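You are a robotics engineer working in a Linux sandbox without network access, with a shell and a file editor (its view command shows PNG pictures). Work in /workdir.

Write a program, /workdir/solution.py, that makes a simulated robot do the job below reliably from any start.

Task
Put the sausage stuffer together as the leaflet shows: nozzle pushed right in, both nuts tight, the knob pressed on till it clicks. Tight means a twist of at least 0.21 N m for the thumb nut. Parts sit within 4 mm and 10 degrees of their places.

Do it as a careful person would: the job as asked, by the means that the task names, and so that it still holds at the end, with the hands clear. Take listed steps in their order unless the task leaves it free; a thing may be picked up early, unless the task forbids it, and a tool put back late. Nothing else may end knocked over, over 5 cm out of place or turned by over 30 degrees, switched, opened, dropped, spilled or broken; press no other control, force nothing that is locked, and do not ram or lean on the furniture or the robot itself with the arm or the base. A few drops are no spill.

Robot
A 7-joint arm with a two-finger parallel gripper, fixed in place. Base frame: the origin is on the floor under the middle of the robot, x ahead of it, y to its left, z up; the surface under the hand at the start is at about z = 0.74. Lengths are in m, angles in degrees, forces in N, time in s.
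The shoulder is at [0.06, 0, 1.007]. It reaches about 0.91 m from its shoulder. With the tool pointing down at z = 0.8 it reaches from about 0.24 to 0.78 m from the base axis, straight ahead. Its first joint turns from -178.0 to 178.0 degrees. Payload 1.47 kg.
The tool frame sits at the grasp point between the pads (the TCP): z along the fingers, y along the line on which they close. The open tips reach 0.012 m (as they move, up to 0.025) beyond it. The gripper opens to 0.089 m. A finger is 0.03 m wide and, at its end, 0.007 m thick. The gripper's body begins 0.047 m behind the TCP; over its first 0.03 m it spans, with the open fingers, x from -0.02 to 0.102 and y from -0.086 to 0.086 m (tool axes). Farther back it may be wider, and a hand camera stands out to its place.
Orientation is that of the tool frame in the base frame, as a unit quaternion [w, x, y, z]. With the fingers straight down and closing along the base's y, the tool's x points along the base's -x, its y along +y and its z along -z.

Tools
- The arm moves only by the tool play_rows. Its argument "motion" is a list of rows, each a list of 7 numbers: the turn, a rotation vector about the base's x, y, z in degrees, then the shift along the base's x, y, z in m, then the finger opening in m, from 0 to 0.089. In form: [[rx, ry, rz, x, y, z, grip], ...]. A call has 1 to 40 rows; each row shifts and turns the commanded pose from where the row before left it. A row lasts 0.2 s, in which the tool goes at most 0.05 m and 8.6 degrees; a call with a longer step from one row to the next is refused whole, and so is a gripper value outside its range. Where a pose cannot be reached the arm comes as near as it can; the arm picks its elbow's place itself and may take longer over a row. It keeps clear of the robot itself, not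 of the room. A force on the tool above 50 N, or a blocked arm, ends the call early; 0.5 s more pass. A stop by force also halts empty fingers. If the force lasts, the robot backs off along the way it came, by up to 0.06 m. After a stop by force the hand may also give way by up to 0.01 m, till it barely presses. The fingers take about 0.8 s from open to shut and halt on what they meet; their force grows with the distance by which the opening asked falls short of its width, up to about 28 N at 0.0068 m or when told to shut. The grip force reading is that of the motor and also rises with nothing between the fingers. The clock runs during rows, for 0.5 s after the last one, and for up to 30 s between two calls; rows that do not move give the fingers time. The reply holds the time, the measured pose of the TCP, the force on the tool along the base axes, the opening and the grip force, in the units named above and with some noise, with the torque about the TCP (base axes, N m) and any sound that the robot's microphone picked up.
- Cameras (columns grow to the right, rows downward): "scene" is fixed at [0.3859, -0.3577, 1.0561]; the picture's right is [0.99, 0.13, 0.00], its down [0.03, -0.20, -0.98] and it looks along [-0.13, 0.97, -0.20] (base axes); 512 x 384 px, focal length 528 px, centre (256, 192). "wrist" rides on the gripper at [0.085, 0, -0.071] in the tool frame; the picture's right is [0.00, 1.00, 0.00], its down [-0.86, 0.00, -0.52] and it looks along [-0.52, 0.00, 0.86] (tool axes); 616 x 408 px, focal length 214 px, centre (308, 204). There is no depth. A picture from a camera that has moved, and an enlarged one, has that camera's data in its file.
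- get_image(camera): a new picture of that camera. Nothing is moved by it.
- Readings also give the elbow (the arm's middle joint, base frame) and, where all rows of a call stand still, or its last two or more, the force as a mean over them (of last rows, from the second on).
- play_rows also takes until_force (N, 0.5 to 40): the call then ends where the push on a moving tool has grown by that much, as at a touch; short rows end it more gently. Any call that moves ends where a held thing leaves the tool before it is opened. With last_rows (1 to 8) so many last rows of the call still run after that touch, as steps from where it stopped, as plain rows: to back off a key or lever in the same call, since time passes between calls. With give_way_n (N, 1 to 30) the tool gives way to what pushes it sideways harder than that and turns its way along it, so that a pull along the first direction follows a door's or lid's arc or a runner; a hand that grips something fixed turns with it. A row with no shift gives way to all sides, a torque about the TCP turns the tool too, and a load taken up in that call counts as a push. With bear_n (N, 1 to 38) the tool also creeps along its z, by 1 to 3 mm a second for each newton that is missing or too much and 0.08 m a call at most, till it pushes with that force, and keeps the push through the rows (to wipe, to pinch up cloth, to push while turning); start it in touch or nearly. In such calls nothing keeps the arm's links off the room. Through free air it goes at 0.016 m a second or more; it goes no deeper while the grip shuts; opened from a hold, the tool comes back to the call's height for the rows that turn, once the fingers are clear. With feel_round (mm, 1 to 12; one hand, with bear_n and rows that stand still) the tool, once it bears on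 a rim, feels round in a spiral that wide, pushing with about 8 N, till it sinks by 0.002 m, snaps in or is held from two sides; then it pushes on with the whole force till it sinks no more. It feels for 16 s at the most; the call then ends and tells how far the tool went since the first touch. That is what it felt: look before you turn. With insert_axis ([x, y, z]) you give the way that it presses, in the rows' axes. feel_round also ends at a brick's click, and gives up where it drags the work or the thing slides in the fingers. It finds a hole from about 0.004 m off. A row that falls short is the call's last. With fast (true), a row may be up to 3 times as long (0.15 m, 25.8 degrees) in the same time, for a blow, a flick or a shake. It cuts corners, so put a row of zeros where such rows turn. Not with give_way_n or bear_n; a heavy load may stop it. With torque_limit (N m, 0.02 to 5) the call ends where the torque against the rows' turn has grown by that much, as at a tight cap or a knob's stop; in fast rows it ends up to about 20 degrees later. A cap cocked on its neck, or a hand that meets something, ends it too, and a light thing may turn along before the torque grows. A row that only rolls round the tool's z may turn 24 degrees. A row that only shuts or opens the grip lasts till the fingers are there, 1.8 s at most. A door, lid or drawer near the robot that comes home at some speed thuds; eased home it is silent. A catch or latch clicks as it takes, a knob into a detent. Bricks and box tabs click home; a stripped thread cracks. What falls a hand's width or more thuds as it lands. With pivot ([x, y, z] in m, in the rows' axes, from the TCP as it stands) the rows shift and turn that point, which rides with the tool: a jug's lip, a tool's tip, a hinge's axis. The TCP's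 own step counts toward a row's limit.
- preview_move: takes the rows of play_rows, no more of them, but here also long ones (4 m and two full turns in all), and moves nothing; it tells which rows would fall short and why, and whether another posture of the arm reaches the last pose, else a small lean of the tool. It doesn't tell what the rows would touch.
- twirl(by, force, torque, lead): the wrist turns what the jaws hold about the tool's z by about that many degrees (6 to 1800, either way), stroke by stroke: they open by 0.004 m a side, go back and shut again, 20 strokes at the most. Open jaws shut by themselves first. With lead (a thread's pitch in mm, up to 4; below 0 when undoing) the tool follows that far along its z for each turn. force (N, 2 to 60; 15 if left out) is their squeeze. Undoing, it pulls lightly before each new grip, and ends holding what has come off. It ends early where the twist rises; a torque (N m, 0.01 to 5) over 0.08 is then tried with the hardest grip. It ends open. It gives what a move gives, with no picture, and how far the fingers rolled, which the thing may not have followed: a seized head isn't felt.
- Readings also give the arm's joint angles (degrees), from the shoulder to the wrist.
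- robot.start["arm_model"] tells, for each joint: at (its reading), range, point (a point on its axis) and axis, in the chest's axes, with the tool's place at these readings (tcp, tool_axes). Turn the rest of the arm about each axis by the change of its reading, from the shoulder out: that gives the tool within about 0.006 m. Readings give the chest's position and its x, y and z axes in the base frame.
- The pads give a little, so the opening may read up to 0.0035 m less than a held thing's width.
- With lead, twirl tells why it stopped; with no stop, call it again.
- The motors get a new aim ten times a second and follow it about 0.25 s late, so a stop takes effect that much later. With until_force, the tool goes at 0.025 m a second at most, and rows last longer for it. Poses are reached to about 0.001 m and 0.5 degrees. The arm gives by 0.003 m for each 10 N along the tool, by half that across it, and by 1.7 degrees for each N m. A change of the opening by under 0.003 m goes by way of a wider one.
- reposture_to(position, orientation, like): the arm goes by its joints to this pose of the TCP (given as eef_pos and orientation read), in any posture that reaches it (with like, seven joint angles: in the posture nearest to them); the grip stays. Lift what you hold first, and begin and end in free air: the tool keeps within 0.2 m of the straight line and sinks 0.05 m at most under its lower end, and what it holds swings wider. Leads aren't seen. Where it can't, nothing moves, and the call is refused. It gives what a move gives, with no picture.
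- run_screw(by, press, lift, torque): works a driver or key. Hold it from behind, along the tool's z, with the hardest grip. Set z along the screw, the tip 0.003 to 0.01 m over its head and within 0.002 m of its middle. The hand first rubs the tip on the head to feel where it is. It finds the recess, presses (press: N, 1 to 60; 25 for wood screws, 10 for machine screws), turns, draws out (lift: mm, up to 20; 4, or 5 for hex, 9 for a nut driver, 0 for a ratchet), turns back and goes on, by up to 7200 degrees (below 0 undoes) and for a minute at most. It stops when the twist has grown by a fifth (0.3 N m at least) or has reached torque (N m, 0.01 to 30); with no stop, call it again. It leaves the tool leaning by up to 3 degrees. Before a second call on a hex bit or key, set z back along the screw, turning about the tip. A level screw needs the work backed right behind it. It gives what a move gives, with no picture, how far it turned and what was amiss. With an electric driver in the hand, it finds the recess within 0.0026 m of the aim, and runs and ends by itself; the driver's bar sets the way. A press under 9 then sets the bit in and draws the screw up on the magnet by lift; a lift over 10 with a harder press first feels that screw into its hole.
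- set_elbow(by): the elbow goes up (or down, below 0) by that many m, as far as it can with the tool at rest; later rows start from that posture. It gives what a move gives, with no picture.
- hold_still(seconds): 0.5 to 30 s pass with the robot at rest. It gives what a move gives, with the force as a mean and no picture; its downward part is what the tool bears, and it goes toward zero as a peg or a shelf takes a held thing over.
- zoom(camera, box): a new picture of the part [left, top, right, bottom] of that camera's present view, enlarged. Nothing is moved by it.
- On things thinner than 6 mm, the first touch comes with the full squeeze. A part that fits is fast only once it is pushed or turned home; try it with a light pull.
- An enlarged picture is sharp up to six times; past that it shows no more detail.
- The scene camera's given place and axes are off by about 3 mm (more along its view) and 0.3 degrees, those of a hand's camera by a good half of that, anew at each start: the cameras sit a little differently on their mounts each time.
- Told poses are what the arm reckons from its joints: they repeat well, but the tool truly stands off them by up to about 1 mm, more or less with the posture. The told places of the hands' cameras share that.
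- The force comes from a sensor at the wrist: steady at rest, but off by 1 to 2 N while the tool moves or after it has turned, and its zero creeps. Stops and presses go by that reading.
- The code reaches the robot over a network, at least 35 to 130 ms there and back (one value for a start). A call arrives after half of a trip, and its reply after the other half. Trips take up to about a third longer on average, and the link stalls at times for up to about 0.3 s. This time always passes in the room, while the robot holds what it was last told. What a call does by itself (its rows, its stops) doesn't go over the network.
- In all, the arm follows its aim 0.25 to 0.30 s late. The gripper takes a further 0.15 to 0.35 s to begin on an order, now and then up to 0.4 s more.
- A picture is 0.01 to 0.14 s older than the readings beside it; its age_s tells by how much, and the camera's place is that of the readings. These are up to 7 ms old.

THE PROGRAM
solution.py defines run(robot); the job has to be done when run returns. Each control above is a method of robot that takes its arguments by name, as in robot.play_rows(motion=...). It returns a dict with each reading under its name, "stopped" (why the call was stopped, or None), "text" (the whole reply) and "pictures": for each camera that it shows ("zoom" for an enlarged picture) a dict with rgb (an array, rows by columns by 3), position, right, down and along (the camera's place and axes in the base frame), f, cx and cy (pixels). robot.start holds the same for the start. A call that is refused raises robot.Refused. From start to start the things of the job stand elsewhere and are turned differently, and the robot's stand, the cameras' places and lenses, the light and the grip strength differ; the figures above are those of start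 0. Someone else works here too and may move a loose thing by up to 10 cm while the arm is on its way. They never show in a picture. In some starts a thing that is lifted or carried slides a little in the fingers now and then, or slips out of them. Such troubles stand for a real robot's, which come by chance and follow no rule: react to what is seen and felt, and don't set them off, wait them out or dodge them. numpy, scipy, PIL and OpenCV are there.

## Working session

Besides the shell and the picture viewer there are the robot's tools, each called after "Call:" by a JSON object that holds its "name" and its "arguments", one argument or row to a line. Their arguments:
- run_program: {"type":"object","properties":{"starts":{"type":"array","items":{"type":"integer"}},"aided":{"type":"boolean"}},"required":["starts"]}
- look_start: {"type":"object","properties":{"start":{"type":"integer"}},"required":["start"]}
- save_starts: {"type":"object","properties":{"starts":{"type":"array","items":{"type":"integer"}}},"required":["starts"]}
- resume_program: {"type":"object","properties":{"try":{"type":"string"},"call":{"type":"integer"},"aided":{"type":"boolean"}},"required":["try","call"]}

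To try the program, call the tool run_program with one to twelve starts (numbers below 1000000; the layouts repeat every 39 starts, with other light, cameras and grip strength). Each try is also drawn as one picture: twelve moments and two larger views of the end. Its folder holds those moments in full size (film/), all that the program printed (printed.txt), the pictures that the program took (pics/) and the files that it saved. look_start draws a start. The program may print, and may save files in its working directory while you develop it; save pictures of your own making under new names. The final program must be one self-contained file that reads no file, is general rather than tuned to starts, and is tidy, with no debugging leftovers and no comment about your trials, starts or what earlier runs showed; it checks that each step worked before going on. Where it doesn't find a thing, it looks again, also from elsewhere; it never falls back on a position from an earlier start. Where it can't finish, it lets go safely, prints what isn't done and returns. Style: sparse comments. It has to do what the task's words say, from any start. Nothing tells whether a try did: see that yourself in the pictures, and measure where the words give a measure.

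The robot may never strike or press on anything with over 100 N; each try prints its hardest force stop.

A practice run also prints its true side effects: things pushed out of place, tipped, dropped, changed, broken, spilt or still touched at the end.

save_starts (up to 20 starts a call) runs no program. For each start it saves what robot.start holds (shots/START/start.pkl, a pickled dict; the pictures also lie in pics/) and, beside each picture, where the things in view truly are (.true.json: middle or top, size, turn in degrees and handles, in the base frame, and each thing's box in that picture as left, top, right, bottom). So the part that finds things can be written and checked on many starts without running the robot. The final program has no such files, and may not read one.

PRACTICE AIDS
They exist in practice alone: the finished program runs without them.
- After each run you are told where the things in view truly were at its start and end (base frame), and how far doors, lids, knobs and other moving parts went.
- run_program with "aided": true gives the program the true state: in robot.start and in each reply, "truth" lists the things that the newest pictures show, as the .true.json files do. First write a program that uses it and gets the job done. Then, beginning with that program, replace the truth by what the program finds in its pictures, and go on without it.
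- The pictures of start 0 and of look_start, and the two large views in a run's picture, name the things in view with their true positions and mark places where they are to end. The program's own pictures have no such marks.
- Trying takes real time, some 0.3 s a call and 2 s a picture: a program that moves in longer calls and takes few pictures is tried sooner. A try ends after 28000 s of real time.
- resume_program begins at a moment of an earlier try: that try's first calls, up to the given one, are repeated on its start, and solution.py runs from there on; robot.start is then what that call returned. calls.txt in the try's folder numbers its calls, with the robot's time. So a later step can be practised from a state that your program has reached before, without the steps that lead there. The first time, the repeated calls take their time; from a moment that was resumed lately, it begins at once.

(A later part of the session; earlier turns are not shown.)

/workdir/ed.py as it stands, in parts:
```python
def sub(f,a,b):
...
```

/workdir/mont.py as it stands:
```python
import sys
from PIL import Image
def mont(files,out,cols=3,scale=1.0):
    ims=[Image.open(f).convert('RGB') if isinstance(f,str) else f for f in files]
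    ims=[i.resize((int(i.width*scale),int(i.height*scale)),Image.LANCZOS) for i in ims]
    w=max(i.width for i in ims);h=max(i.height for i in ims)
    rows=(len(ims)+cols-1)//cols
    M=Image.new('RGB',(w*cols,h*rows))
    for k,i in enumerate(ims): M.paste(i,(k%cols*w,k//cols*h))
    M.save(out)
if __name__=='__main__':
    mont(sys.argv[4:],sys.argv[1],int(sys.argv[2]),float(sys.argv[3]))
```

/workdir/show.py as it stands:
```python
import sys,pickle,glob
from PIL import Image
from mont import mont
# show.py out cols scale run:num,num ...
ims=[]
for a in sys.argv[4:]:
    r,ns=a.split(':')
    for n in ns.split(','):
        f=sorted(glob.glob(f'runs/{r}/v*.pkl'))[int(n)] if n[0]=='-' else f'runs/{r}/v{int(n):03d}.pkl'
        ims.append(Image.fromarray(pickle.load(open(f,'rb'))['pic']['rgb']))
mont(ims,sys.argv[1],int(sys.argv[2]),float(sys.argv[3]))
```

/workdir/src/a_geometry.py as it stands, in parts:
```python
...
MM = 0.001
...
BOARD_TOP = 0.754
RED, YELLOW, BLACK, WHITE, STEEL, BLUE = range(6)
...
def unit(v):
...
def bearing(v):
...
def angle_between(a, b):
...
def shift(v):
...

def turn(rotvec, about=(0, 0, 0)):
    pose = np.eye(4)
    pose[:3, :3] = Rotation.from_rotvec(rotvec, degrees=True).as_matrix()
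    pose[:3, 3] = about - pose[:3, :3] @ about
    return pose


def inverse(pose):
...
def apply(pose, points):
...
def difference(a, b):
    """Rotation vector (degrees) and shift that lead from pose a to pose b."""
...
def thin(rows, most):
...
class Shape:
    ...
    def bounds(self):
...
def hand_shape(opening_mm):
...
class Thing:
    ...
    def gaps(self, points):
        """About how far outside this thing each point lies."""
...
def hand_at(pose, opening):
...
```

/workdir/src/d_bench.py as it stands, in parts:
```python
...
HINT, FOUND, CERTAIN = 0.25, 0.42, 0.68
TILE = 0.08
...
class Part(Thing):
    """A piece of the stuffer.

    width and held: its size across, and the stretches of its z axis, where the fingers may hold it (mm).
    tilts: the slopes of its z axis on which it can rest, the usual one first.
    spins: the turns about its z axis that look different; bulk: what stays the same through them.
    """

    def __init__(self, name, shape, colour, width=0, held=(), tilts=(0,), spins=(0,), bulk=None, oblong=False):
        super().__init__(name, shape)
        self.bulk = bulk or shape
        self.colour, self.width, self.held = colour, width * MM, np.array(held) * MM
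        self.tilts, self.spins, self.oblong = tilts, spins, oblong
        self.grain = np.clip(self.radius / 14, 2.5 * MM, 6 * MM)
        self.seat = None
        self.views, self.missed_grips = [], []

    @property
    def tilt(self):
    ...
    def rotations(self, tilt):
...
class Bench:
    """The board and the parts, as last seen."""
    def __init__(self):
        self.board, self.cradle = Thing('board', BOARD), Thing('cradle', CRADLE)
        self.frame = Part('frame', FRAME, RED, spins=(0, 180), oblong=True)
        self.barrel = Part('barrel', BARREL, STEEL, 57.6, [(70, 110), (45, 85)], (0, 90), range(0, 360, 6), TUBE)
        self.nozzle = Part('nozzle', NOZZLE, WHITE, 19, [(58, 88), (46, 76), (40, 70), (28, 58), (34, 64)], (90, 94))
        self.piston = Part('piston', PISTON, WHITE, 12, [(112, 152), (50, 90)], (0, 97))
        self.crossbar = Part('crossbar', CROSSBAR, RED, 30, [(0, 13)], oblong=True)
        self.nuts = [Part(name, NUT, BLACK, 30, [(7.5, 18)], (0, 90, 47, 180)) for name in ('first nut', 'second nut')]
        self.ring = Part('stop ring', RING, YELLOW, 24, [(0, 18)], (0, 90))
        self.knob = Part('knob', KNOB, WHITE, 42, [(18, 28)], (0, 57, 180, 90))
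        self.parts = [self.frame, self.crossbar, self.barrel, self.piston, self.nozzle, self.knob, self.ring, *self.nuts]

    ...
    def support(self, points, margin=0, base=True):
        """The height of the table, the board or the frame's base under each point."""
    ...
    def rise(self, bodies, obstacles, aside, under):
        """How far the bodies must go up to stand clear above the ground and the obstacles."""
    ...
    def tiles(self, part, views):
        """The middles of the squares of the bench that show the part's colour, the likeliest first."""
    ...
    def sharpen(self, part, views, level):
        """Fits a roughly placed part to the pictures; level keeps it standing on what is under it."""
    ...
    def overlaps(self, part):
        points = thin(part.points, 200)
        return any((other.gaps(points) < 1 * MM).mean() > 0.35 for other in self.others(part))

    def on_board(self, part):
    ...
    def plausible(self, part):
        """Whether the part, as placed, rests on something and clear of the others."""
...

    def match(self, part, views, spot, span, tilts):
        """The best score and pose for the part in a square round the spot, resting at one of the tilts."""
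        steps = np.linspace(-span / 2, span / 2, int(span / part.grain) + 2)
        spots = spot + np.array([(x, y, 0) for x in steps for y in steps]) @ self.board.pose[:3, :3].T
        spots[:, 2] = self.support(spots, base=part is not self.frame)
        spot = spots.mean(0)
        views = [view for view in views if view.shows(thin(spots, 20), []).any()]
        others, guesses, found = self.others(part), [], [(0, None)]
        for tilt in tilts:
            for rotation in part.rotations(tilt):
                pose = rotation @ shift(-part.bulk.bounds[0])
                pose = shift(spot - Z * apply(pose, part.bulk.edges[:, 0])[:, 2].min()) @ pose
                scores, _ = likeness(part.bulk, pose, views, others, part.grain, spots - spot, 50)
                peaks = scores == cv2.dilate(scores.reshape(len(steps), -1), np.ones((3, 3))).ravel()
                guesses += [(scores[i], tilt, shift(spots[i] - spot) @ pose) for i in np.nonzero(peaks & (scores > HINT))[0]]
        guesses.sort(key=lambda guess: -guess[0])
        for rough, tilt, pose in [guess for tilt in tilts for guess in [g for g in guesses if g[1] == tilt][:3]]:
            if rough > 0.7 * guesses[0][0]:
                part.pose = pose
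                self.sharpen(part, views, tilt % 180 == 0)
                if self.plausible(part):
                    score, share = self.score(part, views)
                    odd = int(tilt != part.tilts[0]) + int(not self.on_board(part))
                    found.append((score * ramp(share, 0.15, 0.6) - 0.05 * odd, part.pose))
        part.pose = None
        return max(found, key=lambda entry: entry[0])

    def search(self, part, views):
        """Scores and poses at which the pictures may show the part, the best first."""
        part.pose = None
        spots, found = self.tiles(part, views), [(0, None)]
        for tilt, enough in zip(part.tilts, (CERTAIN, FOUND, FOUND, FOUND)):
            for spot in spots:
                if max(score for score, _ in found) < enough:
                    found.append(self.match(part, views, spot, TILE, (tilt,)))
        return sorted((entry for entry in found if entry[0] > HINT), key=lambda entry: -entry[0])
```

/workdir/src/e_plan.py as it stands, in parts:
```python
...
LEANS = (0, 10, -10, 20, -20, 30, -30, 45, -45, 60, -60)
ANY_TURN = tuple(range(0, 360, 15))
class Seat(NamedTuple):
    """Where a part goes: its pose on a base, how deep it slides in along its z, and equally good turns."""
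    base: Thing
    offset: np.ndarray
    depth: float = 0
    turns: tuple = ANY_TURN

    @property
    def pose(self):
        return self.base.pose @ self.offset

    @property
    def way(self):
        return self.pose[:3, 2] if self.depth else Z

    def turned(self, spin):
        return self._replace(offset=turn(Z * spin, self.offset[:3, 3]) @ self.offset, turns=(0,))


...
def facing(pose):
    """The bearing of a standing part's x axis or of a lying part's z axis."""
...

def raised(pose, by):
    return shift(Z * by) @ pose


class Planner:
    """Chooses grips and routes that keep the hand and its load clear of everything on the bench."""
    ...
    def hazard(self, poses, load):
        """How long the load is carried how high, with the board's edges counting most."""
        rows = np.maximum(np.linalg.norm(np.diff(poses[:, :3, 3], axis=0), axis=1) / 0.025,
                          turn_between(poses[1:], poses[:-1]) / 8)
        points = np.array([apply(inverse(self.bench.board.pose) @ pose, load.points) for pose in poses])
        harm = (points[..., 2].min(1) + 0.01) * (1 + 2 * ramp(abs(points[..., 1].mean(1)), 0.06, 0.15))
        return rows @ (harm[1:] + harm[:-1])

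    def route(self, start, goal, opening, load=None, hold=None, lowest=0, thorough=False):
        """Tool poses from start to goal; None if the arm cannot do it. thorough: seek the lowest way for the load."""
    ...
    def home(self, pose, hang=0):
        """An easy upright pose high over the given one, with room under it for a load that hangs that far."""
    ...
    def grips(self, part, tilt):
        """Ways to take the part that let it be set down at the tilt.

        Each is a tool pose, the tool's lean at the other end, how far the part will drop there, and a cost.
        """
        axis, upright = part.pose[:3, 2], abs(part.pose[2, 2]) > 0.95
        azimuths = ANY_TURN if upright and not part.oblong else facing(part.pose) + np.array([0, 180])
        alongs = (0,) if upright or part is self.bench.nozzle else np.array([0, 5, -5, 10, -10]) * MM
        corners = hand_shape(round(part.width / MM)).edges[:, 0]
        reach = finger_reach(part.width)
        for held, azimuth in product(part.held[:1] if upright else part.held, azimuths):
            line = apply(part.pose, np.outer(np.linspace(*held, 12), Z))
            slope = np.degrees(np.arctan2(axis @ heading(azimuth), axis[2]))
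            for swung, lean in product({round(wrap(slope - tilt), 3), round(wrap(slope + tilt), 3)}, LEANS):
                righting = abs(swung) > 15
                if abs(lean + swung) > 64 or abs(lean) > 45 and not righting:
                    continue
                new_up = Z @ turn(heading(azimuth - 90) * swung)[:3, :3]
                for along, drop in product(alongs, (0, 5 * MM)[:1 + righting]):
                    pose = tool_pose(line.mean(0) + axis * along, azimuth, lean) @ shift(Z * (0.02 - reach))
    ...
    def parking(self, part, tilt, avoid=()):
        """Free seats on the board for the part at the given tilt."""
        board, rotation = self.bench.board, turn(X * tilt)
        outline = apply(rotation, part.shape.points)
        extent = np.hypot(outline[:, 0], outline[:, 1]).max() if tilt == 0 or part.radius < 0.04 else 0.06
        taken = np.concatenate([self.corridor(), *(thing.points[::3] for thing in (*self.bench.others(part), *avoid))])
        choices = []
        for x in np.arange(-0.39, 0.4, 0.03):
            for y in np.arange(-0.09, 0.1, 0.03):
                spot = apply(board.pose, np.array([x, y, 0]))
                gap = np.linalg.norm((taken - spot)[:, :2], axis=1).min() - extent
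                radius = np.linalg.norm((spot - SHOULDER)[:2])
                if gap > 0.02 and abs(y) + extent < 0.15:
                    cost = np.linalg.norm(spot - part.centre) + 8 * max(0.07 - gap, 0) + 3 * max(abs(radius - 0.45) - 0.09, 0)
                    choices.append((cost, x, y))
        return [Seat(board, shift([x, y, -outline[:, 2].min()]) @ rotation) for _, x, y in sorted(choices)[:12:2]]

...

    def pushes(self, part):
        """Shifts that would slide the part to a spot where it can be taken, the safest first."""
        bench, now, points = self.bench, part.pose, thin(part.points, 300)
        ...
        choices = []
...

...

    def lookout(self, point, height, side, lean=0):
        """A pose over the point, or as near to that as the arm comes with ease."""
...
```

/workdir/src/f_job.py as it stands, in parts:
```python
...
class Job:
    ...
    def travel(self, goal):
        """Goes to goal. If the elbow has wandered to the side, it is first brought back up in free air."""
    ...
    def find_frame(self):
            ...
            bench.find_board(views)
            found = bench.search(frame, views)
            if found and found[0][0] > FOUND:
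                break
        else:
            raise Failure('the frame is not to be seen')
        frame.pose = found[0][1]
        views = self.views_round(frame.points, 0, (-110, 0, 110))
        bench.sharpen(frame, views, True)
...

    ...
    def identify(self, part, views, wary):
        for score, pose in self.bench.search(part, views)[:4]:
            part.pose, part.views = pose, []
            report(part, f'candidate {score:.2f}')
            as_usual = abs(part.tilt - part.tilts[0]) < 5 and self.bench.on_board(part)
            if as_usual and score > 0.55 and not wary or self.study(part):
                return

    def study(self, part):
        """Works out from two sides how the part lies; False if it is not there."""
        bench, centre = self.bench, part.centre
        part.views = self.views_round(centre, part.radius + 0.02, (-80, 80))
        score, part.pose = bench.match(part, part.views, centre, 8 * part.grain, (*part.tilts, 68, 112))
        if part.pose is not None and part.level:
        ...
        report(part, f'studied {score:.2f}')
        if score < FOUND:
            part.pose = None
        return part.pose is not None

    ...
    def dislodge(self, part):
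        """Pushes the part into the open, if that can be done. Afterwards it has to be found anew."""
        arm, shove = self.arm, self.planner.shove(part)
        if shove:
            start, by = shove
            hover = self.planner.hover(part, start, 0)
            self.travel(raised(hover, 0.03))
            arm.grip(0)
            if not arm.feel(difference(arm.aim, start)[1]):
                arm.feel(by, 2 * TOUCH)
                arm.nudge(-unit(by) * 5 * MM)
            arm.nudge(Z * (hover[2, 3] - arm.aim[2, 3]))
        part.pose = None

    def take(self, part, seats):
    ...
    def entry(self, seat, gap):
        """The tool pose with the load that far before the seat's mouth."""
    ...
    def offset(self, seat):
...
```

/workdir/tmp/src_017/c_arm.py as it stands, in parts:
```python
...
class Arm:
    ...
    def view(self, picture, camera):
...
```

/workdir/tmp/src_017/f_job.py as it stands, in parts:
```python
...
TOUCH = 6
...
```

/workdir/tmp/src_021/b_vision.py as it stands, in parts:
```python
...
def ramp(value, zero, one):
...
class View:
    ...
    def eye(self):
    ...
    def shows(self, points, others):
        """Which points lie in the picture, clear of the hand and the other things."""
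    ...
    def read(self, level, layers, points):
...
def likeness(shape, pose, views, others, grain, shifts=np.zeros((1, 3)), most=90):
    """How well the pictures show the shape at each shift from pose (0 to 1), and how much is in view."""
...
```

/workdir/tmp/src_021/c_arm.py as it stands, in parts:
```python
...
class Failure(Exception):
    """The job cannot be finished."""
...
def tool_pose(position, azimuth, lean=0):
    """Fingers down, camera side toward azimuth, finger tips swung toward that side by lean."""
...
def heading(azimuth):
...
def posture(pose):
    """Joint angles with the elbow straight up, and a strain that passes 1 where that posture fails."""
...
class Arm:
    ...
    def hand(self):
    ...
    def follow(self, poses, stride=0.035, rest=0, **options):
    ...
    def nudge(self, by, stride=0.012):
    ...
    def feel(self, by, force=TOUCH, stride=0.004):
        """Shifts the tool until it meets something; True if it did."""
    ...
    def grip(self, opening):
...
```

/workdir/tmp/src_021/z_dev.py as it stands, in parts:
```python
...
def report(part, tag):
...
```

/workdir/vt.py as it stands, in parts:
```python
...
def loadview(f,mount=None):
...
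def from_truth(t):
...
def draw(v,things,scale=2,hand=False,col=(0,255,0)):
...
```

```bash
cd /workdir && python3 - <<'EOF'
from ed import sub
s=open('src/e_plan.py').read()
a=s.index("    def pushes(self"); b=s.index("    def lookout(self")
new='''    def slides(self, part):
        """Shifts by which the part can slide, those that end most in the open first."""
        bench, points, choices = self.bench, thin(part.points, 300), []
        obstacles = bench.others(part)
        cloud = np.concatenate([thing.points for thing in obstacles])
        for way in heading(np.array(ANY_TURN) + facing(part.pose)):
            rolling = (not part.level) * np.linalg.norm(np.cross(way, part.pose[:3, 2]))
            for by in np.outer(np.arange(0.01, 0.16, 0.01), way):
                if min(thing.gaps(points + by).min() for thing in (bench.board, *obstacles)) < -3 * MM:
                    break
                room = min(np.linalg.norm((cloud - part.centre - by)[:, :2], axis=1).min(), 0.08)
                edge = max(abs(apply(inverse(bench.board.pose), part.centre + by)[1]) - 0.09, 0)
                if by @ way > 0.025:
                    choices.append((by @ way * (1 + 2 * rolling) - 3 * room + 4 * edge, *by))
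        return np.array(sorted(choices)).reshape(-1, 4)[::2, 1:]

    def drag(self, part):
        """A pose for the shut fingers on top of the part and a shift that draws it into the open; or None."""
        if np.ptp(part.points[:, 2]) > 0.07:
            return None
        obstacles, corners = self.bench.others(part), hand_shape(0).edges[:, 0]
        length = part.pose[:3, :3] @ (np.ptp(part.shape.points, axis=0) * (X if part.oblong else Z))

        def free(pose):
            return posture(pose)[1] < 1 and self.bench.rise([hand_at(pose, 0)], obstacles, 3 * MM, 2 * MM) <= 0

        starts = []
        for lean, along, azimuth in product(LEANS[:9], (0, 0.3, -0.3), ANY_TURN[::2]):
            pose = tool_pose(np.zeros(3), azimuth + facing(part.pose), lean)
            points = apply(pose, corners)
            pose = shift(part.centre + along * length - points[points[:, 2] < points[:, 2].min() + MM].mean(0)) @ pose
            pose = raised(pose, self.bench.rise([hand_at(pose, 0)], [part], 0, 0))
            starts += [pose] * int(free(pose))
        for by, start in product(self.slides(part), starts):
            hover = self.hover(part, start, 0)
            if all(free(shift(by * share) @ start) for share in np.linspace(1, 0.1, 8)) and self.route(self.home(hover), hover, 0):
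                return start, by
        return None

'''
open('src/e_plan.py','w').write(s[:a]+new+s[b:])
sub('e_plan.py','''        """How long the load is carried how high, with the board's edges counting most."""''','''        """How long the load is carried how high; that counts most near the table's front edge."""''')
sub('e_plan.py','''        harm = (points[..., 2].min(1) + 0.01) * (1 + 2 * ramp(abs(points[..., 1].mean(1)), 0.06, 0.15))
''','''        harm = (points[..., 2].min(1) + 0.005) * np.interp(points[..., 1].mean(1), (-0.15, 0.05, 0.11, 0.15), (5, 1, 1, 2))
''')
sub('e_plan.py','''        axis, upright = part.pose[:3, 2], abs(part.pose[2, 2]) > 0.95
        azimuths = ANY_TURN if upright and not part.oblong else facing(part.pose) + np.array([0, 180])
''','''        axis, upright = part.pose[:3, 2], abs(part.pose[2, 2]) > 0.95
        azimuths = bearing(part.pose[:3, 0 if part.oblong else 2]) + np.array([0, 180])
        if part.oblong and abs(part.pose[2, 1]) > 0.3:
            return
        if not part.oblong and abs(axis[2]) > 0.99:
            azimuths = ANY_TURN
''')
sub('f_job.py','''        """Pushes the part into the open, if that can be done. Afterwards it has to be found anew."""
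        arm, shove = self.arm, self.planner.shove(part)
        if shove:
            start, by = shove
            hover = self.planner.hover(part, start, 0)
            self.travel(raised(hover, 0.03))
            arm.grip(0)
            if not arm.feel(difference(arm.aim, start)[1]):
                arm.feel(by, 2 * TOUCH)
                arm.nudge(-unit(by) * 5 * MM)
            arm.nudge(Z * (hover[2, 3] - arm.aim[2, 3]))
        part.pose = None
''','''        """Drags the part into the open under the finger tips, if it can. Afterwards it has to be found anew."""
        arm, drag = self.arm, self.planner.drag(part)
        if drag:
            start, by = drag
            arm.grip(0)
            self.travel(self.planner.hover(part, start, 0))
            if arm.feel(difference(arm.aim, start)[1] - Z * 5 * MM, 4, 0.002):
                arm.follow([arm.aim] * 3 + [shift(by) @ arm.aim], 0.004, bear_n=TOUCH, until_force=2.5 * TOUCH)
            arm.nudge(Z * 0.04)
        part.pose = None
''')
# perception
s=open('src/d_bench.py').read()
a=s.index("    def match(self")
new='''    def match(self, part, views, spot, span, tilts):
        """The best score and pose for the part in a square round the spot, resting at one of the tilts."""
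        steps = np.linspace(-span / 2, span / 2, int(span / part.grain) + 2)
        shifts = np.array([(x, y, 0) for x in steps for y in steps]) @ self.board.pose[:3, :3].T
        spot = np.r_[spot[:2], BOARD_TOP]
        views = [view for view in views if view.shows(spot + thin(shifts, 20), []).any()]
        others, guesses, found = self.others(part), [], [(0, None)]
        for tilt in tilts:
            for rotation in part.rotations(tilt):
                pose = shift(spot) @ rotation @ shift(-part.bulk.bounds[0])
                edges = apply(pose, part.bulk.edges[:, 0])
                foot = edges[edges[:, 2] < edges[:, 2].min() + MM].mean(0)
                pose = raised(pose, BOARD_TOP - edges[:, 2].min())
                shifts[:, 2] = self.support(foot + shifts, 5 * MM, part is not self.frame) - BOARD_TOP
                scores, _ = likeness(part.bulk, pose, views, others, part.grain, shifts, 50)
                peaks = scores == cv2.dilate(scores.reshape(len(steps), -1), np.ones((3, 3))).ravel()
                guesses += [(scores[i], tilt, shift(shifts[i]) @ pose) for i in np.nonzero(peaks & (scores > HINT))[0]]
        guesses.sort(key=lambda guess: -guess[0])
        for rough, tilt, pose in [guess for tilt in tilts for guess in [g for g in guesses if g[1] == tilt][:3]]:
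            if rough > 0.7 * guesses[0][0]:
                part.pose = pose
                self.sharpen(part, views, tilt % 180 == 0)
                if self.plausible(part):
                    score, share = self.score(part, views)
                    odd = int(tilt != part.tilts[0]) + int(not self.on_board(part))
                    found.append((score * ramp(share, 0.15, 0.6) - 0.05 * odd, part.pose))
        part.pose = None
        return max(found, key=lambda entry: entry[0])

    def search(self, part, views):
        """Scores and poses at which the pictures may show the part: the likeliest first, odd ways of lying last."""
        part.pose = None
        spots, found = self.tiles(part, views), []
        for tilts, least in ((part.tilts[:1], part.enough), (part.tilts[1:], part.enough), (part.leanings, HINT)):
            for spot in spots:
                found.append(self.match(part, views, spot, TILE, tilts))
                if found[-1][0] > CERTAIN:
                    yield found.pop()
            found.sort(key=lambda entry: entry[0])
            while found and found[-1][0] > least:
                yield found.pop()
'''
open('src/d_bench.py','w').write(s[:a]+new)
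sub('e_plan.py','''def raised(pose, by):
    return shift(Z * by) @ pose


''','')
sub('a_geometry.py','''def turn(rotvec''','''def raised(pose, by):
    return shift(Z * by) @ pose


def turn(rotvec''')
sub('d_bench.py','''        return any((other.gaps(points) < 1 * MM).mean() > 0.35 for other in self.others(part))
''','''        gaps = [other.gaps(points) for other in self.others(part)]
        return any((gap < MM).mean() > 0.35 or (gap < -5 * MM).mean() > 0.03 for gap in gaps)
''')
sub('d_bench.py','''    spins: the turns about its z axis that look different; bulk: what stays the same through them.
    """

    def __init__(self, name, shape, colour, width=0, held=(), tilts=(0,), spins=(0,), bulk=None, oblong=False):
''','''    spins: the turns about its z axis that look different; bulk: what stays the same through them.
    steepest: the greatest slope that it may take when it leans on something.
    """

    def __init__(self, name, shape, colour, width=0, held=(), tilts=(0,), spins=(0,), bulk=None, oblong=False, steepest=160):
''')
sub('d_bench.py','''        self.grain = np''','''        self.leanings = [tilt for tilt in np.arange(22.5, steepest, 22.5) if abs(np.subtract(tilts, tilt)).min() > 8]
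        self.enough = FOUND if colour == STEEL else 0.55
        self.grain = np''')
sub('d_bench.py',"spins=(0, 180), oblong=True)","spins=(0, 180), oblong=True, steepest=0)")
sub('d_bench.py',"[(0, 13)], oblong=True)","[(0, 13)], oblong=True, steepest=100)")
sub('d_bench.py',"[(0, 18)], (0, 90))","[(0, 18)], (0, 90), steepest=90)")
sub('f_job.py','''            found = bench.search(frame, views)
            if found and found[0][0] > FOUND:
                break
        else:
            raise Failure('the frame is not to be seen')
        frame.pose = found[0][1]
''','''            score, pose = next(bench.search(frame, views), (0, None))
            if score > FOUND:
                break
        else:
            raise Failure('the frame is not to be seen')
        frame.pose = pose
''')
sub('f_job.py','''        for score, pose in self.bench.search(part, views)[:4]:
            part.pose, part.views = pose, []
            report(part, f'candidate {score:.2f}')
            as_usual = abs(part.tilt - part.tilts[0]) < 5 and self.bench.on_board(part)
            if as_usual and score > 0.55 and not wary or self.study(part):
                return
''','''        studied = []
        for score, pose in self.bench.search(part, views):
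            part.pose, part.views = pose, []
            report(part, f'candidate {score:.2f}')
            if score > 0.6 and abs(part.tilt - part.tilts[0]) < 5 and self.bench.on_board(part) and not wary:
                return
            if all(np.linalg.norm(part.centre - centre) > 0.015 for centre in studied):
                studied.append(part.centre)
                if self.study(part) or len(studied) == 5:
                    return
            part.pose = None
''')
sub('f_job.py',"(*part.tilts, 68, 112))","(*part.tilts, *part.leanings))")
sub('f_job.py','''        if score < FOUND:
            part.pose = None
        return part''','''        if score < part.enough:
            part.pose = None
        return part''')
EOF
cat > t_study.py <<'EOF'
# replay all study pairs of some runs offline against the truth
from vt import *
import re, multiprocessing as mp
log=lambda *a:None
def scene(run,f):
    b=Bench(); tr={}; fs=[g for g in sorted(glob.glob(f'{run}/v*.pkl'))]
    for g in [g for g in fs if g<=f][-14:]+[f]:
        for t in pickle.load(open(g,'rb'))['truth'] or []: tr[t['name']]=t
    for g in fs[:8]:
        for t in pickle.load(open(g,'rb'))['truth'] or []: tr.setdefault(t['name'],t)
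    for t in tr.values():
        n=t['name'].split()[-1]
        if n in ('board','frame','piston','barrel','crossbar') and t['tilt']<3: getattr(b,n).pose=from_truth(t).pose
    if b.board.pose is None: b.board.pose=b.frame.pose@shift([0,-0.03,0])
    if b.board.pose[:3,1]@b.board.pose[:3,3]<0: b.board.pose=b.board.pose@turn(Z*180)
    return b,tr
def cases(run):
    pics=[]; out=[]; seen=[]
    for l in open(run+'/log.txt'):
        m=re.match(r'\s+#(\d+) pic .*study',l)
        if m: pics.append(f'{run}/v{int(m[1]):03d}.pkl')
        m=re.match(r'\s+@ (.*) studied (\S+)',l)
        if m: out.append((run,m[1],pics[-2:],m[2]))
    return out
def one(c):
    run,name,fs,old=c; b,tr=scene(run,fs[-1]); vs=[loadview(f) for f in fs]; p=[p for p in b.parts if p.name==name][0]
    # the spot that was looked at
    o=[v.eye for v in vs]; d=[unit(v.pose[:3,:3]@np.r_[(v.size/2-v.middle)/v.f,1]) for v in vs]
    c=np.mean([v.hand.pose[:3,3] for v in vs],0)
    A=sum(np.eye(3)-np.outer(x,x) for x in d); c2=np.linalg.solve(A,sum((np.eye(3)-np.outer(x,x))@e for x,e in zip(d,o)))
    if np.linalg.norm((c2-c)[:2])>0.03: c=c2
    ts=[t for v in vs for t in v.truth if t['name'].split()[-1]==name.split()[-1]]
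    t=min(ts,key=lambda t:np.linalg.norm((t['centre']-c)[:2]),default=None)
    near=t is not None and np.linalg.norm((t['centre']-c)[:2])<0.035
    if near and np.linalg.norm((t['centre']-c)[:2])>0.015: c=np.array(t['centre'])+[0.008,-0.008,0]
    t0=time.time(); sc,p.pose=b.match(p,vs,c,8*p.grain,(*p.tilts,*p.leanings))
    err=np.linalg.norm(p.centre-t['centre'])*1000 if p.pose is not None and t else 999
    good=(err<5 and abs(p.tilt-t['tilt'])<8 or err<5 and 'ring' in name and abs(180-p.tilt-t['tilt'])<8) and sc>p.enough if near else sc<p.enough or err<5
    return good,f"{fs[0][5:]} {name} near={near} old={old} new={sc:.2f} err={err:.0f} tilt={p.tilt if p.pose is not None else -1:.0f}/{t and t['tilt']} {time.time()-t0:.0f}s"
if __name__=='__main__':
    cs=[c for r in sys.argv[1:] for c in cases(r.rstrip('/'))]; n=0
    with mp.Pool(2) as pool:
        for good,m in pool.imap(one,cs):
            n+=good
            if not good: print('BAD',m,flush=True)
    print(n,len(cs))
EOF
OMP_NUM_THREADS=1 timeout 575 python3 t_study.py runs/022_*
```

```text
BAD 022_start44/v046.pkl barrel near=True old=0.55 new=0.37 err=28 tilt=147/0 4s
BAD 022_start45/v183.pkl piston near=True old=0.44 new=0.46 err=9 tilt=96/103 1s
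BAD 022_start45/v193.pkl piston near=True old=0.69 new=0.49 err=37 tilt=69/103 2s
111 114
```

```bash
cd /workdir && grep -n "piston" runs/022_start45/log.txt | sed -n 1,24p | cut -c1-160; grep -n "barrel" runs/022_start44/log.txt | sed -n 1,16p | cut -c1-160;  python3 show.py tmp/a.png 3 0.8 022_start44:46,48 022_start45:183,185,193,195
```

```text
46:   @ piston candidate 0.84 c=[608.1 369.3 837.5] tilt=0.0 yaw=0.0 ERR=[0.1 0.3 0.5] true tilt=0 yaw=-12.0
52:   @ piston studied 0.74 c=[608.1 369.  837.5] tilt=0.0 yaw=0.0 ERR=[0.1 0.  0.5] true tilt=0 yaw=-12.0
213:STEP piston in the barrel
216:   @ piston refit 0.89 moved 0.3 c=[607.9 368.8 837.5] tilt=0.0 yaw=0.0 ERR=[-0.1 -0.2  0.5] true tilt=0 yaw=-12.0
222:   @ piston gripped, 134 edges c=[607.7 369.  837.5] tilt=0.3 yaw=0.0 ERR=[-0.3  0.  -0.5] true tilt=0 yaw=-12.0
225:   hold piston 0.95 [-0. -0.  0.] [0. 0. 0.]
226:   @ piston held c=[608.2 369.2 867.5] tilt=0.3 yaw=0.1 ERR=[ 0.2  0.2 -0.5] true tilt=0 yaw=-12.0
228:DROP piston
237:   @ piston candidate 0.69 c=[523.1 418.6 767.3] tilt=99.4 yaw=177.5 ERR=[ 0.1 -0.4 -0.7] true tilt=99 yaw=33.0
243:   @ piston studied 0.59 c=[522.8 418.8 769.2] tilt=99.1 yaw=177.8 ERR=[-0.2 -0.2  1.2] true tilt=99 yaw=33.0
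246:   @ piston refit 0.63 moved 0.6 c=[522.7 418.7 768.6] tilt=99.2 yaw=177.8 ERR=[-0.3 -0.3  0.6] true tilt=99 yaw=33.0
252:   @ piston gripped, 68 edges c=[522.  418.8 768.6] tilt=99.2 yaw=177.7 ERR=[-0.  -0.2  0.6] true tilt=99 yaw=33.0
255:   hold piston 0.99 [ 0. -0.  0.] [0. 0. 0.]
256:   @ piston held c=[522.2 418.2 798.9] tilt=99.1 yaw=177.7 ERR=[0.2 0.2 0.9] true tilt=99 yaw=33.0
260:   hold piston 0.62 [-0. -0. -0.] [ 0.  0. -0.]
261:   @ piston held c=[-74.7 662.9 786.2] tilt=97.1 yaw=-75.2 ERR=[ 0.3 -0.1  0.2] true tilt=97 yaw=133.0
265:   short piston 0.1
273:   @ piston studied 0.44 c=[-81.5 662.5 776.7] tilt=93.2 yaw=-76.3 ERR=[-5.5  0.5 12.7] true tilt=103 yaw=149.0
276:   @ piston refit 0.73 moved 4.8 c=[-79.9 660.9 772.4] tilt=95.9 yaw=-74.8 ERR=[-3.9 -1.1  8.4] true tilt=103 yaw=149.0
280:   @ piston refit 0.88 moved 9.2 c=[-76.2 661.9 764.1] tilt=102.7 yaw=-74.8 ERR=[-0.2 -0.1  0.1] true tilt=103 yaw=149.0
286:   @ piston studied 0.69 c=[-76.1 661.9 763.7] tilt=102.4 yaw=-74.5 ERR=[-0.1 -0.1 -0.3] true tilt=103 yaw=149.0
289:   @ piston refit 0.66 moved 0.1 c=[-76.  661.9 763.7] tilt=102.4 yaw=-74.5 ERR=[-0.  -0.1 -0.3] true tilt=103 yaw=149.0
294:   @ piston gripped, 89 edges c=[-76.  661.6 763.7] tilt=102.4 yaw=-74.1 ERR=[ 0.  -0.4 -0.3] true tilt=103 yaw=149.0
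297:   hold piston 0.98 [-0.  0.  0.] [-0.  0.  0.]
1:STEP barrel in the frame
19:   @ barrel candidate 0.65 c=[675.2 235.4 809. ] tilt=0.0 yaw=-66.1 ERR=[1.2 0.4 0. ] true tilt=0 yaw=-65.0
25:   @ barrel studied 0.70 c=[675.5 236.4 809. ] tilt=0.0 yaw=-65.2 ERR=[ 1.5  1.4 -0. ] true tilt=0 yaw=-65.0
40:   @ barrel refit 0.75 moved 0.4 c=[675.4 236.  809. ] tilt=0.0 yaw=-65.5 ERR=[ 1.4  1.  -0. ] true tilt=0 yaw=-65.0
46:   @ barrel gripped, 122 edges c=[675.  235.9 809. ] tilt=0.1 yaw=-65.5 ERR=[ 1.   0.9 -0. ] true tilt=0 yaw=-65.0
49:   hold barrel 0.85 [-0.  0. -0.] [-0.  0.  0.]
50:   @ barrel held c=[675.1 235.8 839.3] tilt=0.1 yaw=-65.5 ERR=[1.1 0.8 0.3] true tilt=0 yaw=-65.0
52:DROP barrel
63:   @ barrel candidate 0.48 c=[712.7 226.5 809. ] tilt=0.0 yaw=-77.3 ERR=[ 0.7  1.5 -0. ] true tilt=0 yaw=-76.0
70:   @ barrel studied 0.55 c=[713.4 226.2 809. ] tilt=0.0 yaw=-76.6 ERR=[ 1.4  1.2 -0. ] true tilt=0 yaw=-76.0
73:   @ barrel refit 0.60 moved 0.6 c=[713.  225.8 809. ] tilt=0.0 yaw=-76.8 ERR=[ 1.   0.8 -0. ] true tilt=0 yaw=-76.0
79:   @ barrel gripped, 110 edges c=[712.5 225.9 809. ] tilt=0.2 yaw=-76.8 ERR=[0.5 0.9 0. ] true tilt=0 yaw=-76.0
82:   hold barrel 0.9 [-0.  0. -0.] [-0. -0. -0.]
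83:   @ barrel held c=[712.7 225.8 838.1] tilt=0.2 yaw=-76.8 ERR=[0.7 0.8 0.1] true tilt=0 yaw=-76.0
86:   hold barrel 0.81 [-0. -0.  0.] [0. 0. 0.]
87:   @ barrel held c=[619.8  92.1 851.8] tilt=0.2 yaw=-90.4 ERR=[ 0.8  0.1 -0.2] true tilt=0 yaw=-90.0
```

View /workdir/tmp/a.png

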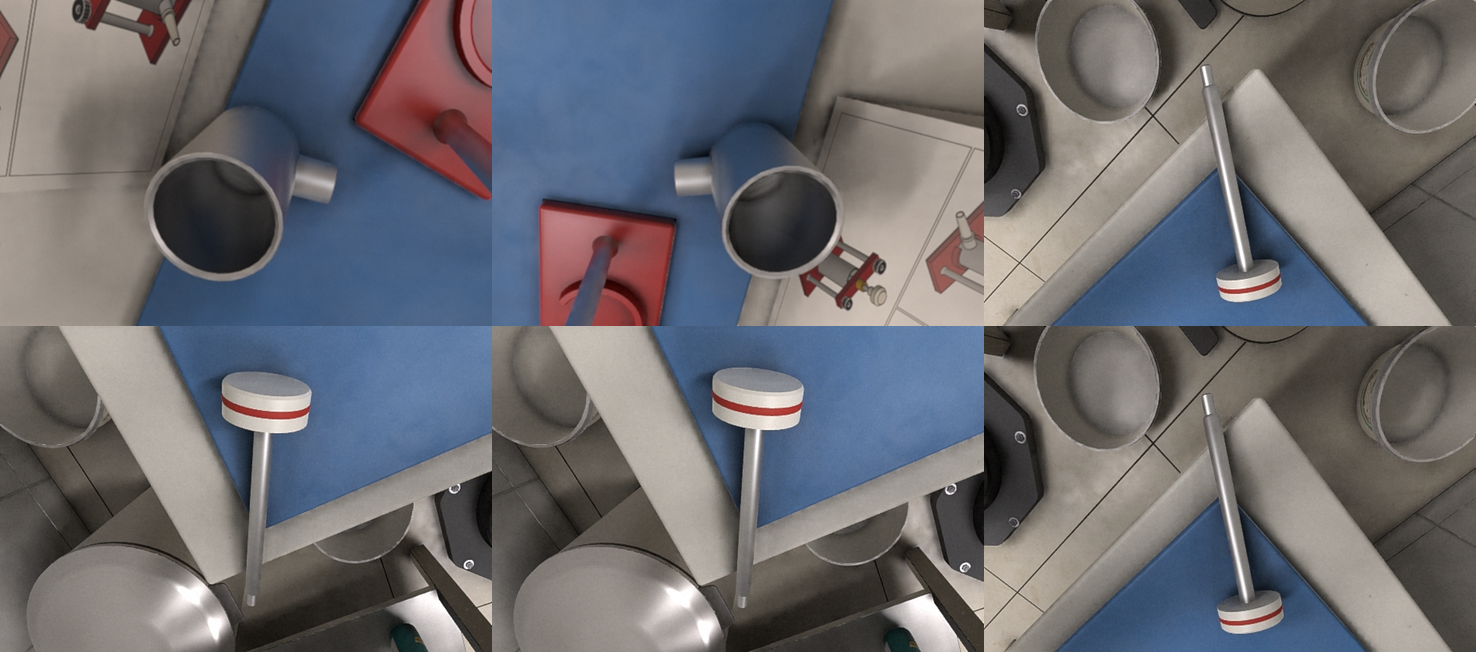

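```bash
cd /workdir && python3 - <<'EOF'
from ed import sub
sub('e_plan.py','''    """Where a part goes: its pose on a base, how deep it slides in along its z, and equally good turns."""
    base: Thing
    offset: np.ndarray
    depth: float = 0
    turns: tuple = ANY_TURN
''','''    """Where a part goes: its pose on a base, how deep it slides in along its z, and equally good turns about a pivot."""
    base: Thing
    offset: np.ndarray
    depth: float = 0
    turns: tuple = ANY_TURN
    pivot: np.ndarray = np.zeros(3)
''')
sub('e_plan.py',"turn(Z * spin, self.offset[:3, 3]) @","turn(Z * spin, apply(self.offset, self.pivot)) @")
sub('e_plan.py','''        board, rotation = self.bench.board, turn(X * tilt)
        outline = apply(rotation, part.shape.points)
        extent = np.hypot(outline[:, 0], outline[:, 1]).max() if tilt == 0 or part.radius < 0.04 else 0.06
''','''        board, middle = self.bench.board, part.bulk.bounds[0]
        rotation = turn(X * tilt) @ turn(Z * 90 * (tilt > 0)) @ shift(-middle)
        outline = apply(rotation, part.shape.points)
        extent = np.hypot(outline[:, 0], outline[:, 1]).max()
''')
sub('e_plan.py',"axis=1).min() - extent\n","axis=1).min() - min(extent, 0.06)\n")
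sub('e_plan.py',"if gap > 0.02 and abs(y) + extent < 0.15:","if gap > 0.02 and abs(y) + extent < 0.15 and abs(x) + extent < 0.43:")
sub('e_plan.py',"@ rotation) for _, x, y in sorted(choices)[:12:2]]","@ rotation, pivot=middle)\n                for _, x, y in sorted(choices)[:12:2]]")
sub('f_job.py',"bench, centre = self.bench, part.centre\n","bench, centre = self.bench, apply(part.pose, part.bulk.bounds[0])\n")
sub('f_job.py',"centre, 8 * part.grain,","centre, 10 * part.grain,")
EOF
sed -i 's/8\*p.grain/10*p.grain/' t_study.py; cat > t_dbg.py <<'EOF'
from t_study import *
run,name,n1,n2=sys.argv[1:5]; run='runs/'+run
fs=[f'{run}/v{int(n):03d}.pkl' for n in (n1,n2)]
b,tr=scene(run,fs[-1]); vs=[loadview(f) for f in fs]; p=[p for p in b.parts if p.name.endswith(name)][0]
t=[t for v in vs for t in v.truth if t['name'].split()[-1]==name][0]; print(t['centre'],t['tilt'],t['yaw'])
sh=Bench.sharpen
def sh2(self,part,views,level):
    a=part.pose; r=likeness(part.bulk,a,views,self.others(part),part.grain,most=50)[0][0]; sh(self,part,views,level)
    print('guess tilt %.0f rough %.2f err'%(angle_between(a[:3,2],Z),r),np.round((apply(a,part.middle)-t['centre'])*1000),'-> tilt %.0f'%part.tilt,np.round((part.centre-t['centre'])*1000),'plaus',self.plausible(part),'score %.2f %.2f'%self.score(part,views))
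Bench.sharpen=sh2
for d in ([0.008,-0.008,0],[-0.003,0.002,0]):
    sc,p.pose=b.match(p,vs,np.array(t['centre'])+d,10*p.grain,(*p.tilts,*p.leanings)); print('=>',sc)
mont([draw(v,[p],1) for v in vs],'tmp/a.png',2,1)
EOF
python3 t_dbg.py 022_start44 barrel 46 48;  python3 t_dbg.py 022_start45 piston 193 195
```

```text
[0.712, 0.225, 0.809] 0 -76.0
guess tilt 23 rough 0.60 err [22.  6.  2.] -> tilt 23 [33. 17. -0.] plaus True score 0.38 1.00
guess tilt 23 rough 0.59 err [22.  5.  2.] -> tilt 22 [35. 14.  1.] plaus True score 0.40 1.00
guess tilt 23 rough 0.66 err [18.  2.  2.] -> tilt 163 [27.  4. -1.] plaus True score 0.32 1.00
guess tilt 45 rough 0.38 err [21. -7. -4.] -> tilt 32 [ 27. -23.  13.] plaus True score 0.45 1.00
guess tilt 45 rough 0.49 err [21. 11. -4.] -> tilt 123 [20. -8.  5.] plaus True score 0.30 1.00
guess tilt 45 rough 0.46 err [24. -8. -4.] -> tilt 33 [ 28. -24.  11.] plaus True score 0.48 1.00
guess tilt 135 rough 0.50 err [20.  8. -4.] -> tilt 134 [ 4. 16.  1.] plaus True score 0.36 1.00
guess tilt 135 rough 0.51 err [17.  9. -4.] -> tilt 133 [20. 13. -7.] plaus True score 0.37 1.00
guess tilt 135 rough 0.49 err [21.  2. -4.] -> tilt 132 [28.  1. -7.] plaus True score 0.31 1.00
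guess tilt 157 rough 0.54 err [19.  8.  2.] -> tilt 16 [30. 11. -6.] plaus False score 0.38 1.00
guess tilt 157 rough 0.55 err [23.  3.  2.] -> tilt 162 [32.  8. -4.] plaus False score 0.34 1.00
guess tilt 157 rough 0.47 err [22. -2.  2.] -> tilt 24 [ 26. -20.  -3.] plaus False score 0.36 1.00
=> 0.3766691788500903
guess tilt 0 rough 0.48 err [12. -7.  0.] -> tilt 0 [ 1.  1. -0.] plaus True score 0.60 1.00
guess tilt 23 rough 0.56 err [11.  8.  2.] -> tilt 12 [28.  9. -2.] plaus True score 0.45 1.00
guess tilt 23 rough 0.55 err [16. -4.  2.] -> tilt 19 [ 32. -16.  -0.] plaus False score 0.30 1.00
guess tilt 23 rough 0.46 err [12.  9.  2.] -> tilt 12 [28.  9. -2.] plaus True score 0.45 1.00
guess tilt 45 rough 0.47 err [18. 14. -4.] -> tilt 137 [19. 15. -2.] plaus True score 0.37 1.00
guess tilt 45 rough 0.47 err [17.  7. -4.] -> tilt 57 [ 22. -12.  14.] plaus True score 0.31 1.00
guess tilt 45 rough 0.34 err [19.  3. -4.] -> tilt 54 [32. -9. 15.] plaus True score 0.36 1.00
guess tilt 112 rough 0.46 err [ 22.  13. -18.] -> tilt 121 [14. 19.  4.] plaus True score 0.31 1.00
guess tilt 135 rough 0.56 err [14. 18. -4.] -> tilt 147 [17. 18.  0.] plaus True score 0.50 1.00
guess tilt 135 rough 0.47 err [15. 10. -4.] -> tilt 133 [ 4. 16.  1.] plaus True score 0.34 1.00
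guess tilt 135 rough 0.50 err [15. 19. -4.] -> tilt 145 [17. 18.  1.] plaus True score 0.45 1.00
guess tilt 157 rough 0.59 err [11.  8.  2.] -> tilt 13 [27.  9. -2.] plaus True score 0.41 1.00
guess tilt 157 rough 0.49 err [12.  9.  2.] -> tilt 13 [27.  9. -2.] plaus True score 0.44 1.00
guess tilt 157 rough 0.65 err [12. 17.  2.] -> tilt 153 [24. 20. -4.] plaus True score 0.47 1.00
=> 0.5492167991124937
[-0.076, 0.662, 0.764] 103 149.0
guess tilt 0 rough 0.42 err [-19.   7.  60.] -> tilt 0 [-15.   4.  60.] plaus False score 0.37 1.00
guess tilt 0 rough 0.43 err [-15.  -4.  74.] -> tilt 0 [-8. -3. 74.] plaus True score 0.36 1.00
guess tilt 0 rough 0.38 err [-27.  -0.  60.] -> tilt 0 [-31.  -0.  60.] plaus False score 0.41 1.00
guess tilt 97 rough 0.56 err [0. 4. 7.] -> tilt 91 [-0.  2.  6.] plaus True score 0.59 1.00
guess tilt 97 rough 0.53 err [-4. 15.  7.] -> tilt 100 [-4.  9.  3.] plaus True score 0.53 1.00
guess tilt 97 rough 0.49 err [ 8. 27. -7.] -> tilt 106 [ 10.  28. -24.] plaus False score 0.39 1.00
guess tilt 23 rough 0.31 err [35.  7. 77.] -> tilt 26 [36.  9. 76.] plaus True score 0.28 1.00
guess tilt 23 rough 0.34 err [-19. -23.  63.] -> tilt 21 [-20. -26.  52.] plaus False score 0.21 1.00
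guess tilt 23 rough 0.37 err [ 20. -16.  77.] -> tilt 24 [11. -8. 84.] plaus True score 0.33 1.00
guess tilt 45 rough 0.56 err [  8. -50.  53.] -> tilt 43 [  9. -52.  51.] plaus False score 0.30 1.00
guess tilt 45 rough 0.52 err [-23.   4.  67.] -> tilt 44 [-20.   2.  56.] plaus False score 0.41 1.00
guess tilt 45 rough 0.51 err [20.  7. 67.] -> tilt 46 [22.  7. 54.] plaus False score 0.43 1.00
guess tilt 68 rough 0.57 err [ 0.  4. 45.] -> tilt 69 [ 0.  1. 36.] plaus True score 0.60 1.00
guess tilt 68 rough 0.38 err [ -4. -39.  31.] -> tilt 69 [ -4. -39.  34.] plaus True score 0.38 1.00
guess tilt 68 rough 0.40 err [  8. -35.  31.] -> tilt 62 [  8. -35.  29.] plaus False score 0.24 1.00
guess tilt 112 rough 0.52 err [12. 31. 11.] -> tilt 115 [15. 33.  9.] plaus True score 0.45 1.00
guess tilt 112 rough 0.59 err [ -4. -31.  25.] -> tilt 115 [ -3. -31.  18.] plaus True score 0.41 1.00
guess tilt 112 rough 0.47 err [ 4. 15. 11.] -> tilt 118 [ 3. 13. -1.] plaus False score 0.48 1.00
guess tilt 135 rough 0.56 err [  4. -47.  51.] -> tilt 139 [  1. -49.  45.] plaus True score 0.26 1.00
guess tilt 135 rough 0.53 err [-7. 11. 51.] -> tilt 135 [-9.  7. 48.] plaus True score 0.50 1.00
guess tilt 135 rough 0.50 err [  8. -50.  37.] -> tilt 129 [ 15. -51.  29.] plaus True score 0.35 1.00
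guess tilt 157 rough 0.47 err [ 4. 31. 54.] -> tilt 166 [ 8. 25. 61.] plaus True score 0.31 1.00
guess tilt 157 rough 0.38 err [ 0. 19. 54.] -> tilt 158 [-2. 16. 52.] plaus True score 0.33 1.00
guess tilt 157 rough 0.35 err [-11.  -0.  54.] -> tilt 160 [-14.  -1.  40.] plaus False score 0.23 1.00
=> 0.4979022032772771
guess tilt 0 rough 0.38 err [-34.  -2.  60.] -> tilt 0 [-34.  -4.  60.] plaus False score 0.32 1.00
guess tilt 0 rough 0.45 err [-15.  10.  60.] -> tilt 0 [-14.   6.  60.] plaus False score 0.37 1.00
guess tilt 0 rough 0.43 err [-15.  25.  60.] -> tilt 0 [-13.  25.  60.] plaus False score 0.22 1.00
guess tilt 97 rough 0.59 err [-3.  6.  7.] -> tilt 94 [-5.  0. 11.] plaus True score 0.55 1.00
guess tilt 97 rough 0.49 err [-3. 14.  7.] -> tilt 99 [-3.  9.  2.] plaus True score 0.52 1.00
guess tilt 97 rough 0.52 err [ 9. 25. -7.] -> tilt 107 [ 12.  23. -26.] plaus False score 0.48 1.00
guess tilt 23 rough 0.37 err [28.  6. 77.] -> tilt 26 [26. 10. 79.] plaus True score 0.27 1.00
guess tilt 23 rough 0.37 err [-18.  29.  63.] -> tilt 19 [-21.  19.  59.] plaus True score 0.27 1.00
guess tilt 23 rough 0.39 err [-15.  33.  63.] -> tilt 24 [-13.  35.  69.] plaus True score 0.25 1.00
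guess tilt 45 rough 0.54 err [-18.   6.  67.] -> tilt 46 [-13.   5.  51.] plaus False score 0.41 1.00
guess tilt 45 rough 0.45 err [ 1. 41. 53.] -> tilt 46 [ 2. 47. 46.] plaus True score 0.26 1.00
guess tilt 45 rough 0.39 err [20.  6. 67.] -> tilt 44 [23.  6. 55.] plaus False score 0.43 1.00
guess tilt 68 rough 0.55 err [ 1.  2. 45.] -> tilt 69 [ 0.  1. 37.] plaus True score 0.58 1.00
guess tilt 68 rough 0.51 err [-7. 10. 45.] -> tilt 74 [-7.  6. 32.] plaus True score 0.42 1.00
guess tilt 68 rough 0.45 err [-38.   2.  45.] -> tilt 76 [-33.   2.  21.] plaus False score 0.41 0.93
guess tilt 112 rough 0.58 err [ -3. -33.  25.] -> tilt 115 [ -3. -31.  18.] plaus True score 0.41 1.00
guess tilt 112 rough 0.51 err [12. 29. 11.] -> tilt 120 [14. 29.  5.] plaus False score 0.44 1.00
guess tilt 112 rough 0.44 err [-18.  14.  11.] -> tilt 117 [-22.  10.  -7.] plaus False score 0.39 1.00
guess tilt 135 rough 0.52 err [-7. 25. 51.] -> tilt 141 [-13.  24.  27.] plaus False score 0.27 1.00
guess tilt 135 rough 0.53 err [ -7. -29.  37.] -> tilt 137 [ -6. -27.  40.] plaus True score 0.34 1.00
guess tilt 135 rough 0.57 err [-22.  10.  51.] -> tilt 132 [-21.   6.  60.] plaus False score 0.42 1.00
guess tilt 157 rough 0.46 err [-42.  -2.  54.] -> tilt 155 [-40.  -2.  54.] plaus True score 0.35 1.00
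guess tilt 157 rough 0.42 err [-3. 14. 68.] -> tilt 156 [-4.  9. 64.] plaus True score 0.35 1.00
guess tilt 157 rough 0.38 err [-3. 21. 68.] -> tilt 160 [-6. 13. 61.] plaus False score 0.33 1.00
=> 0.48416485518625185
```

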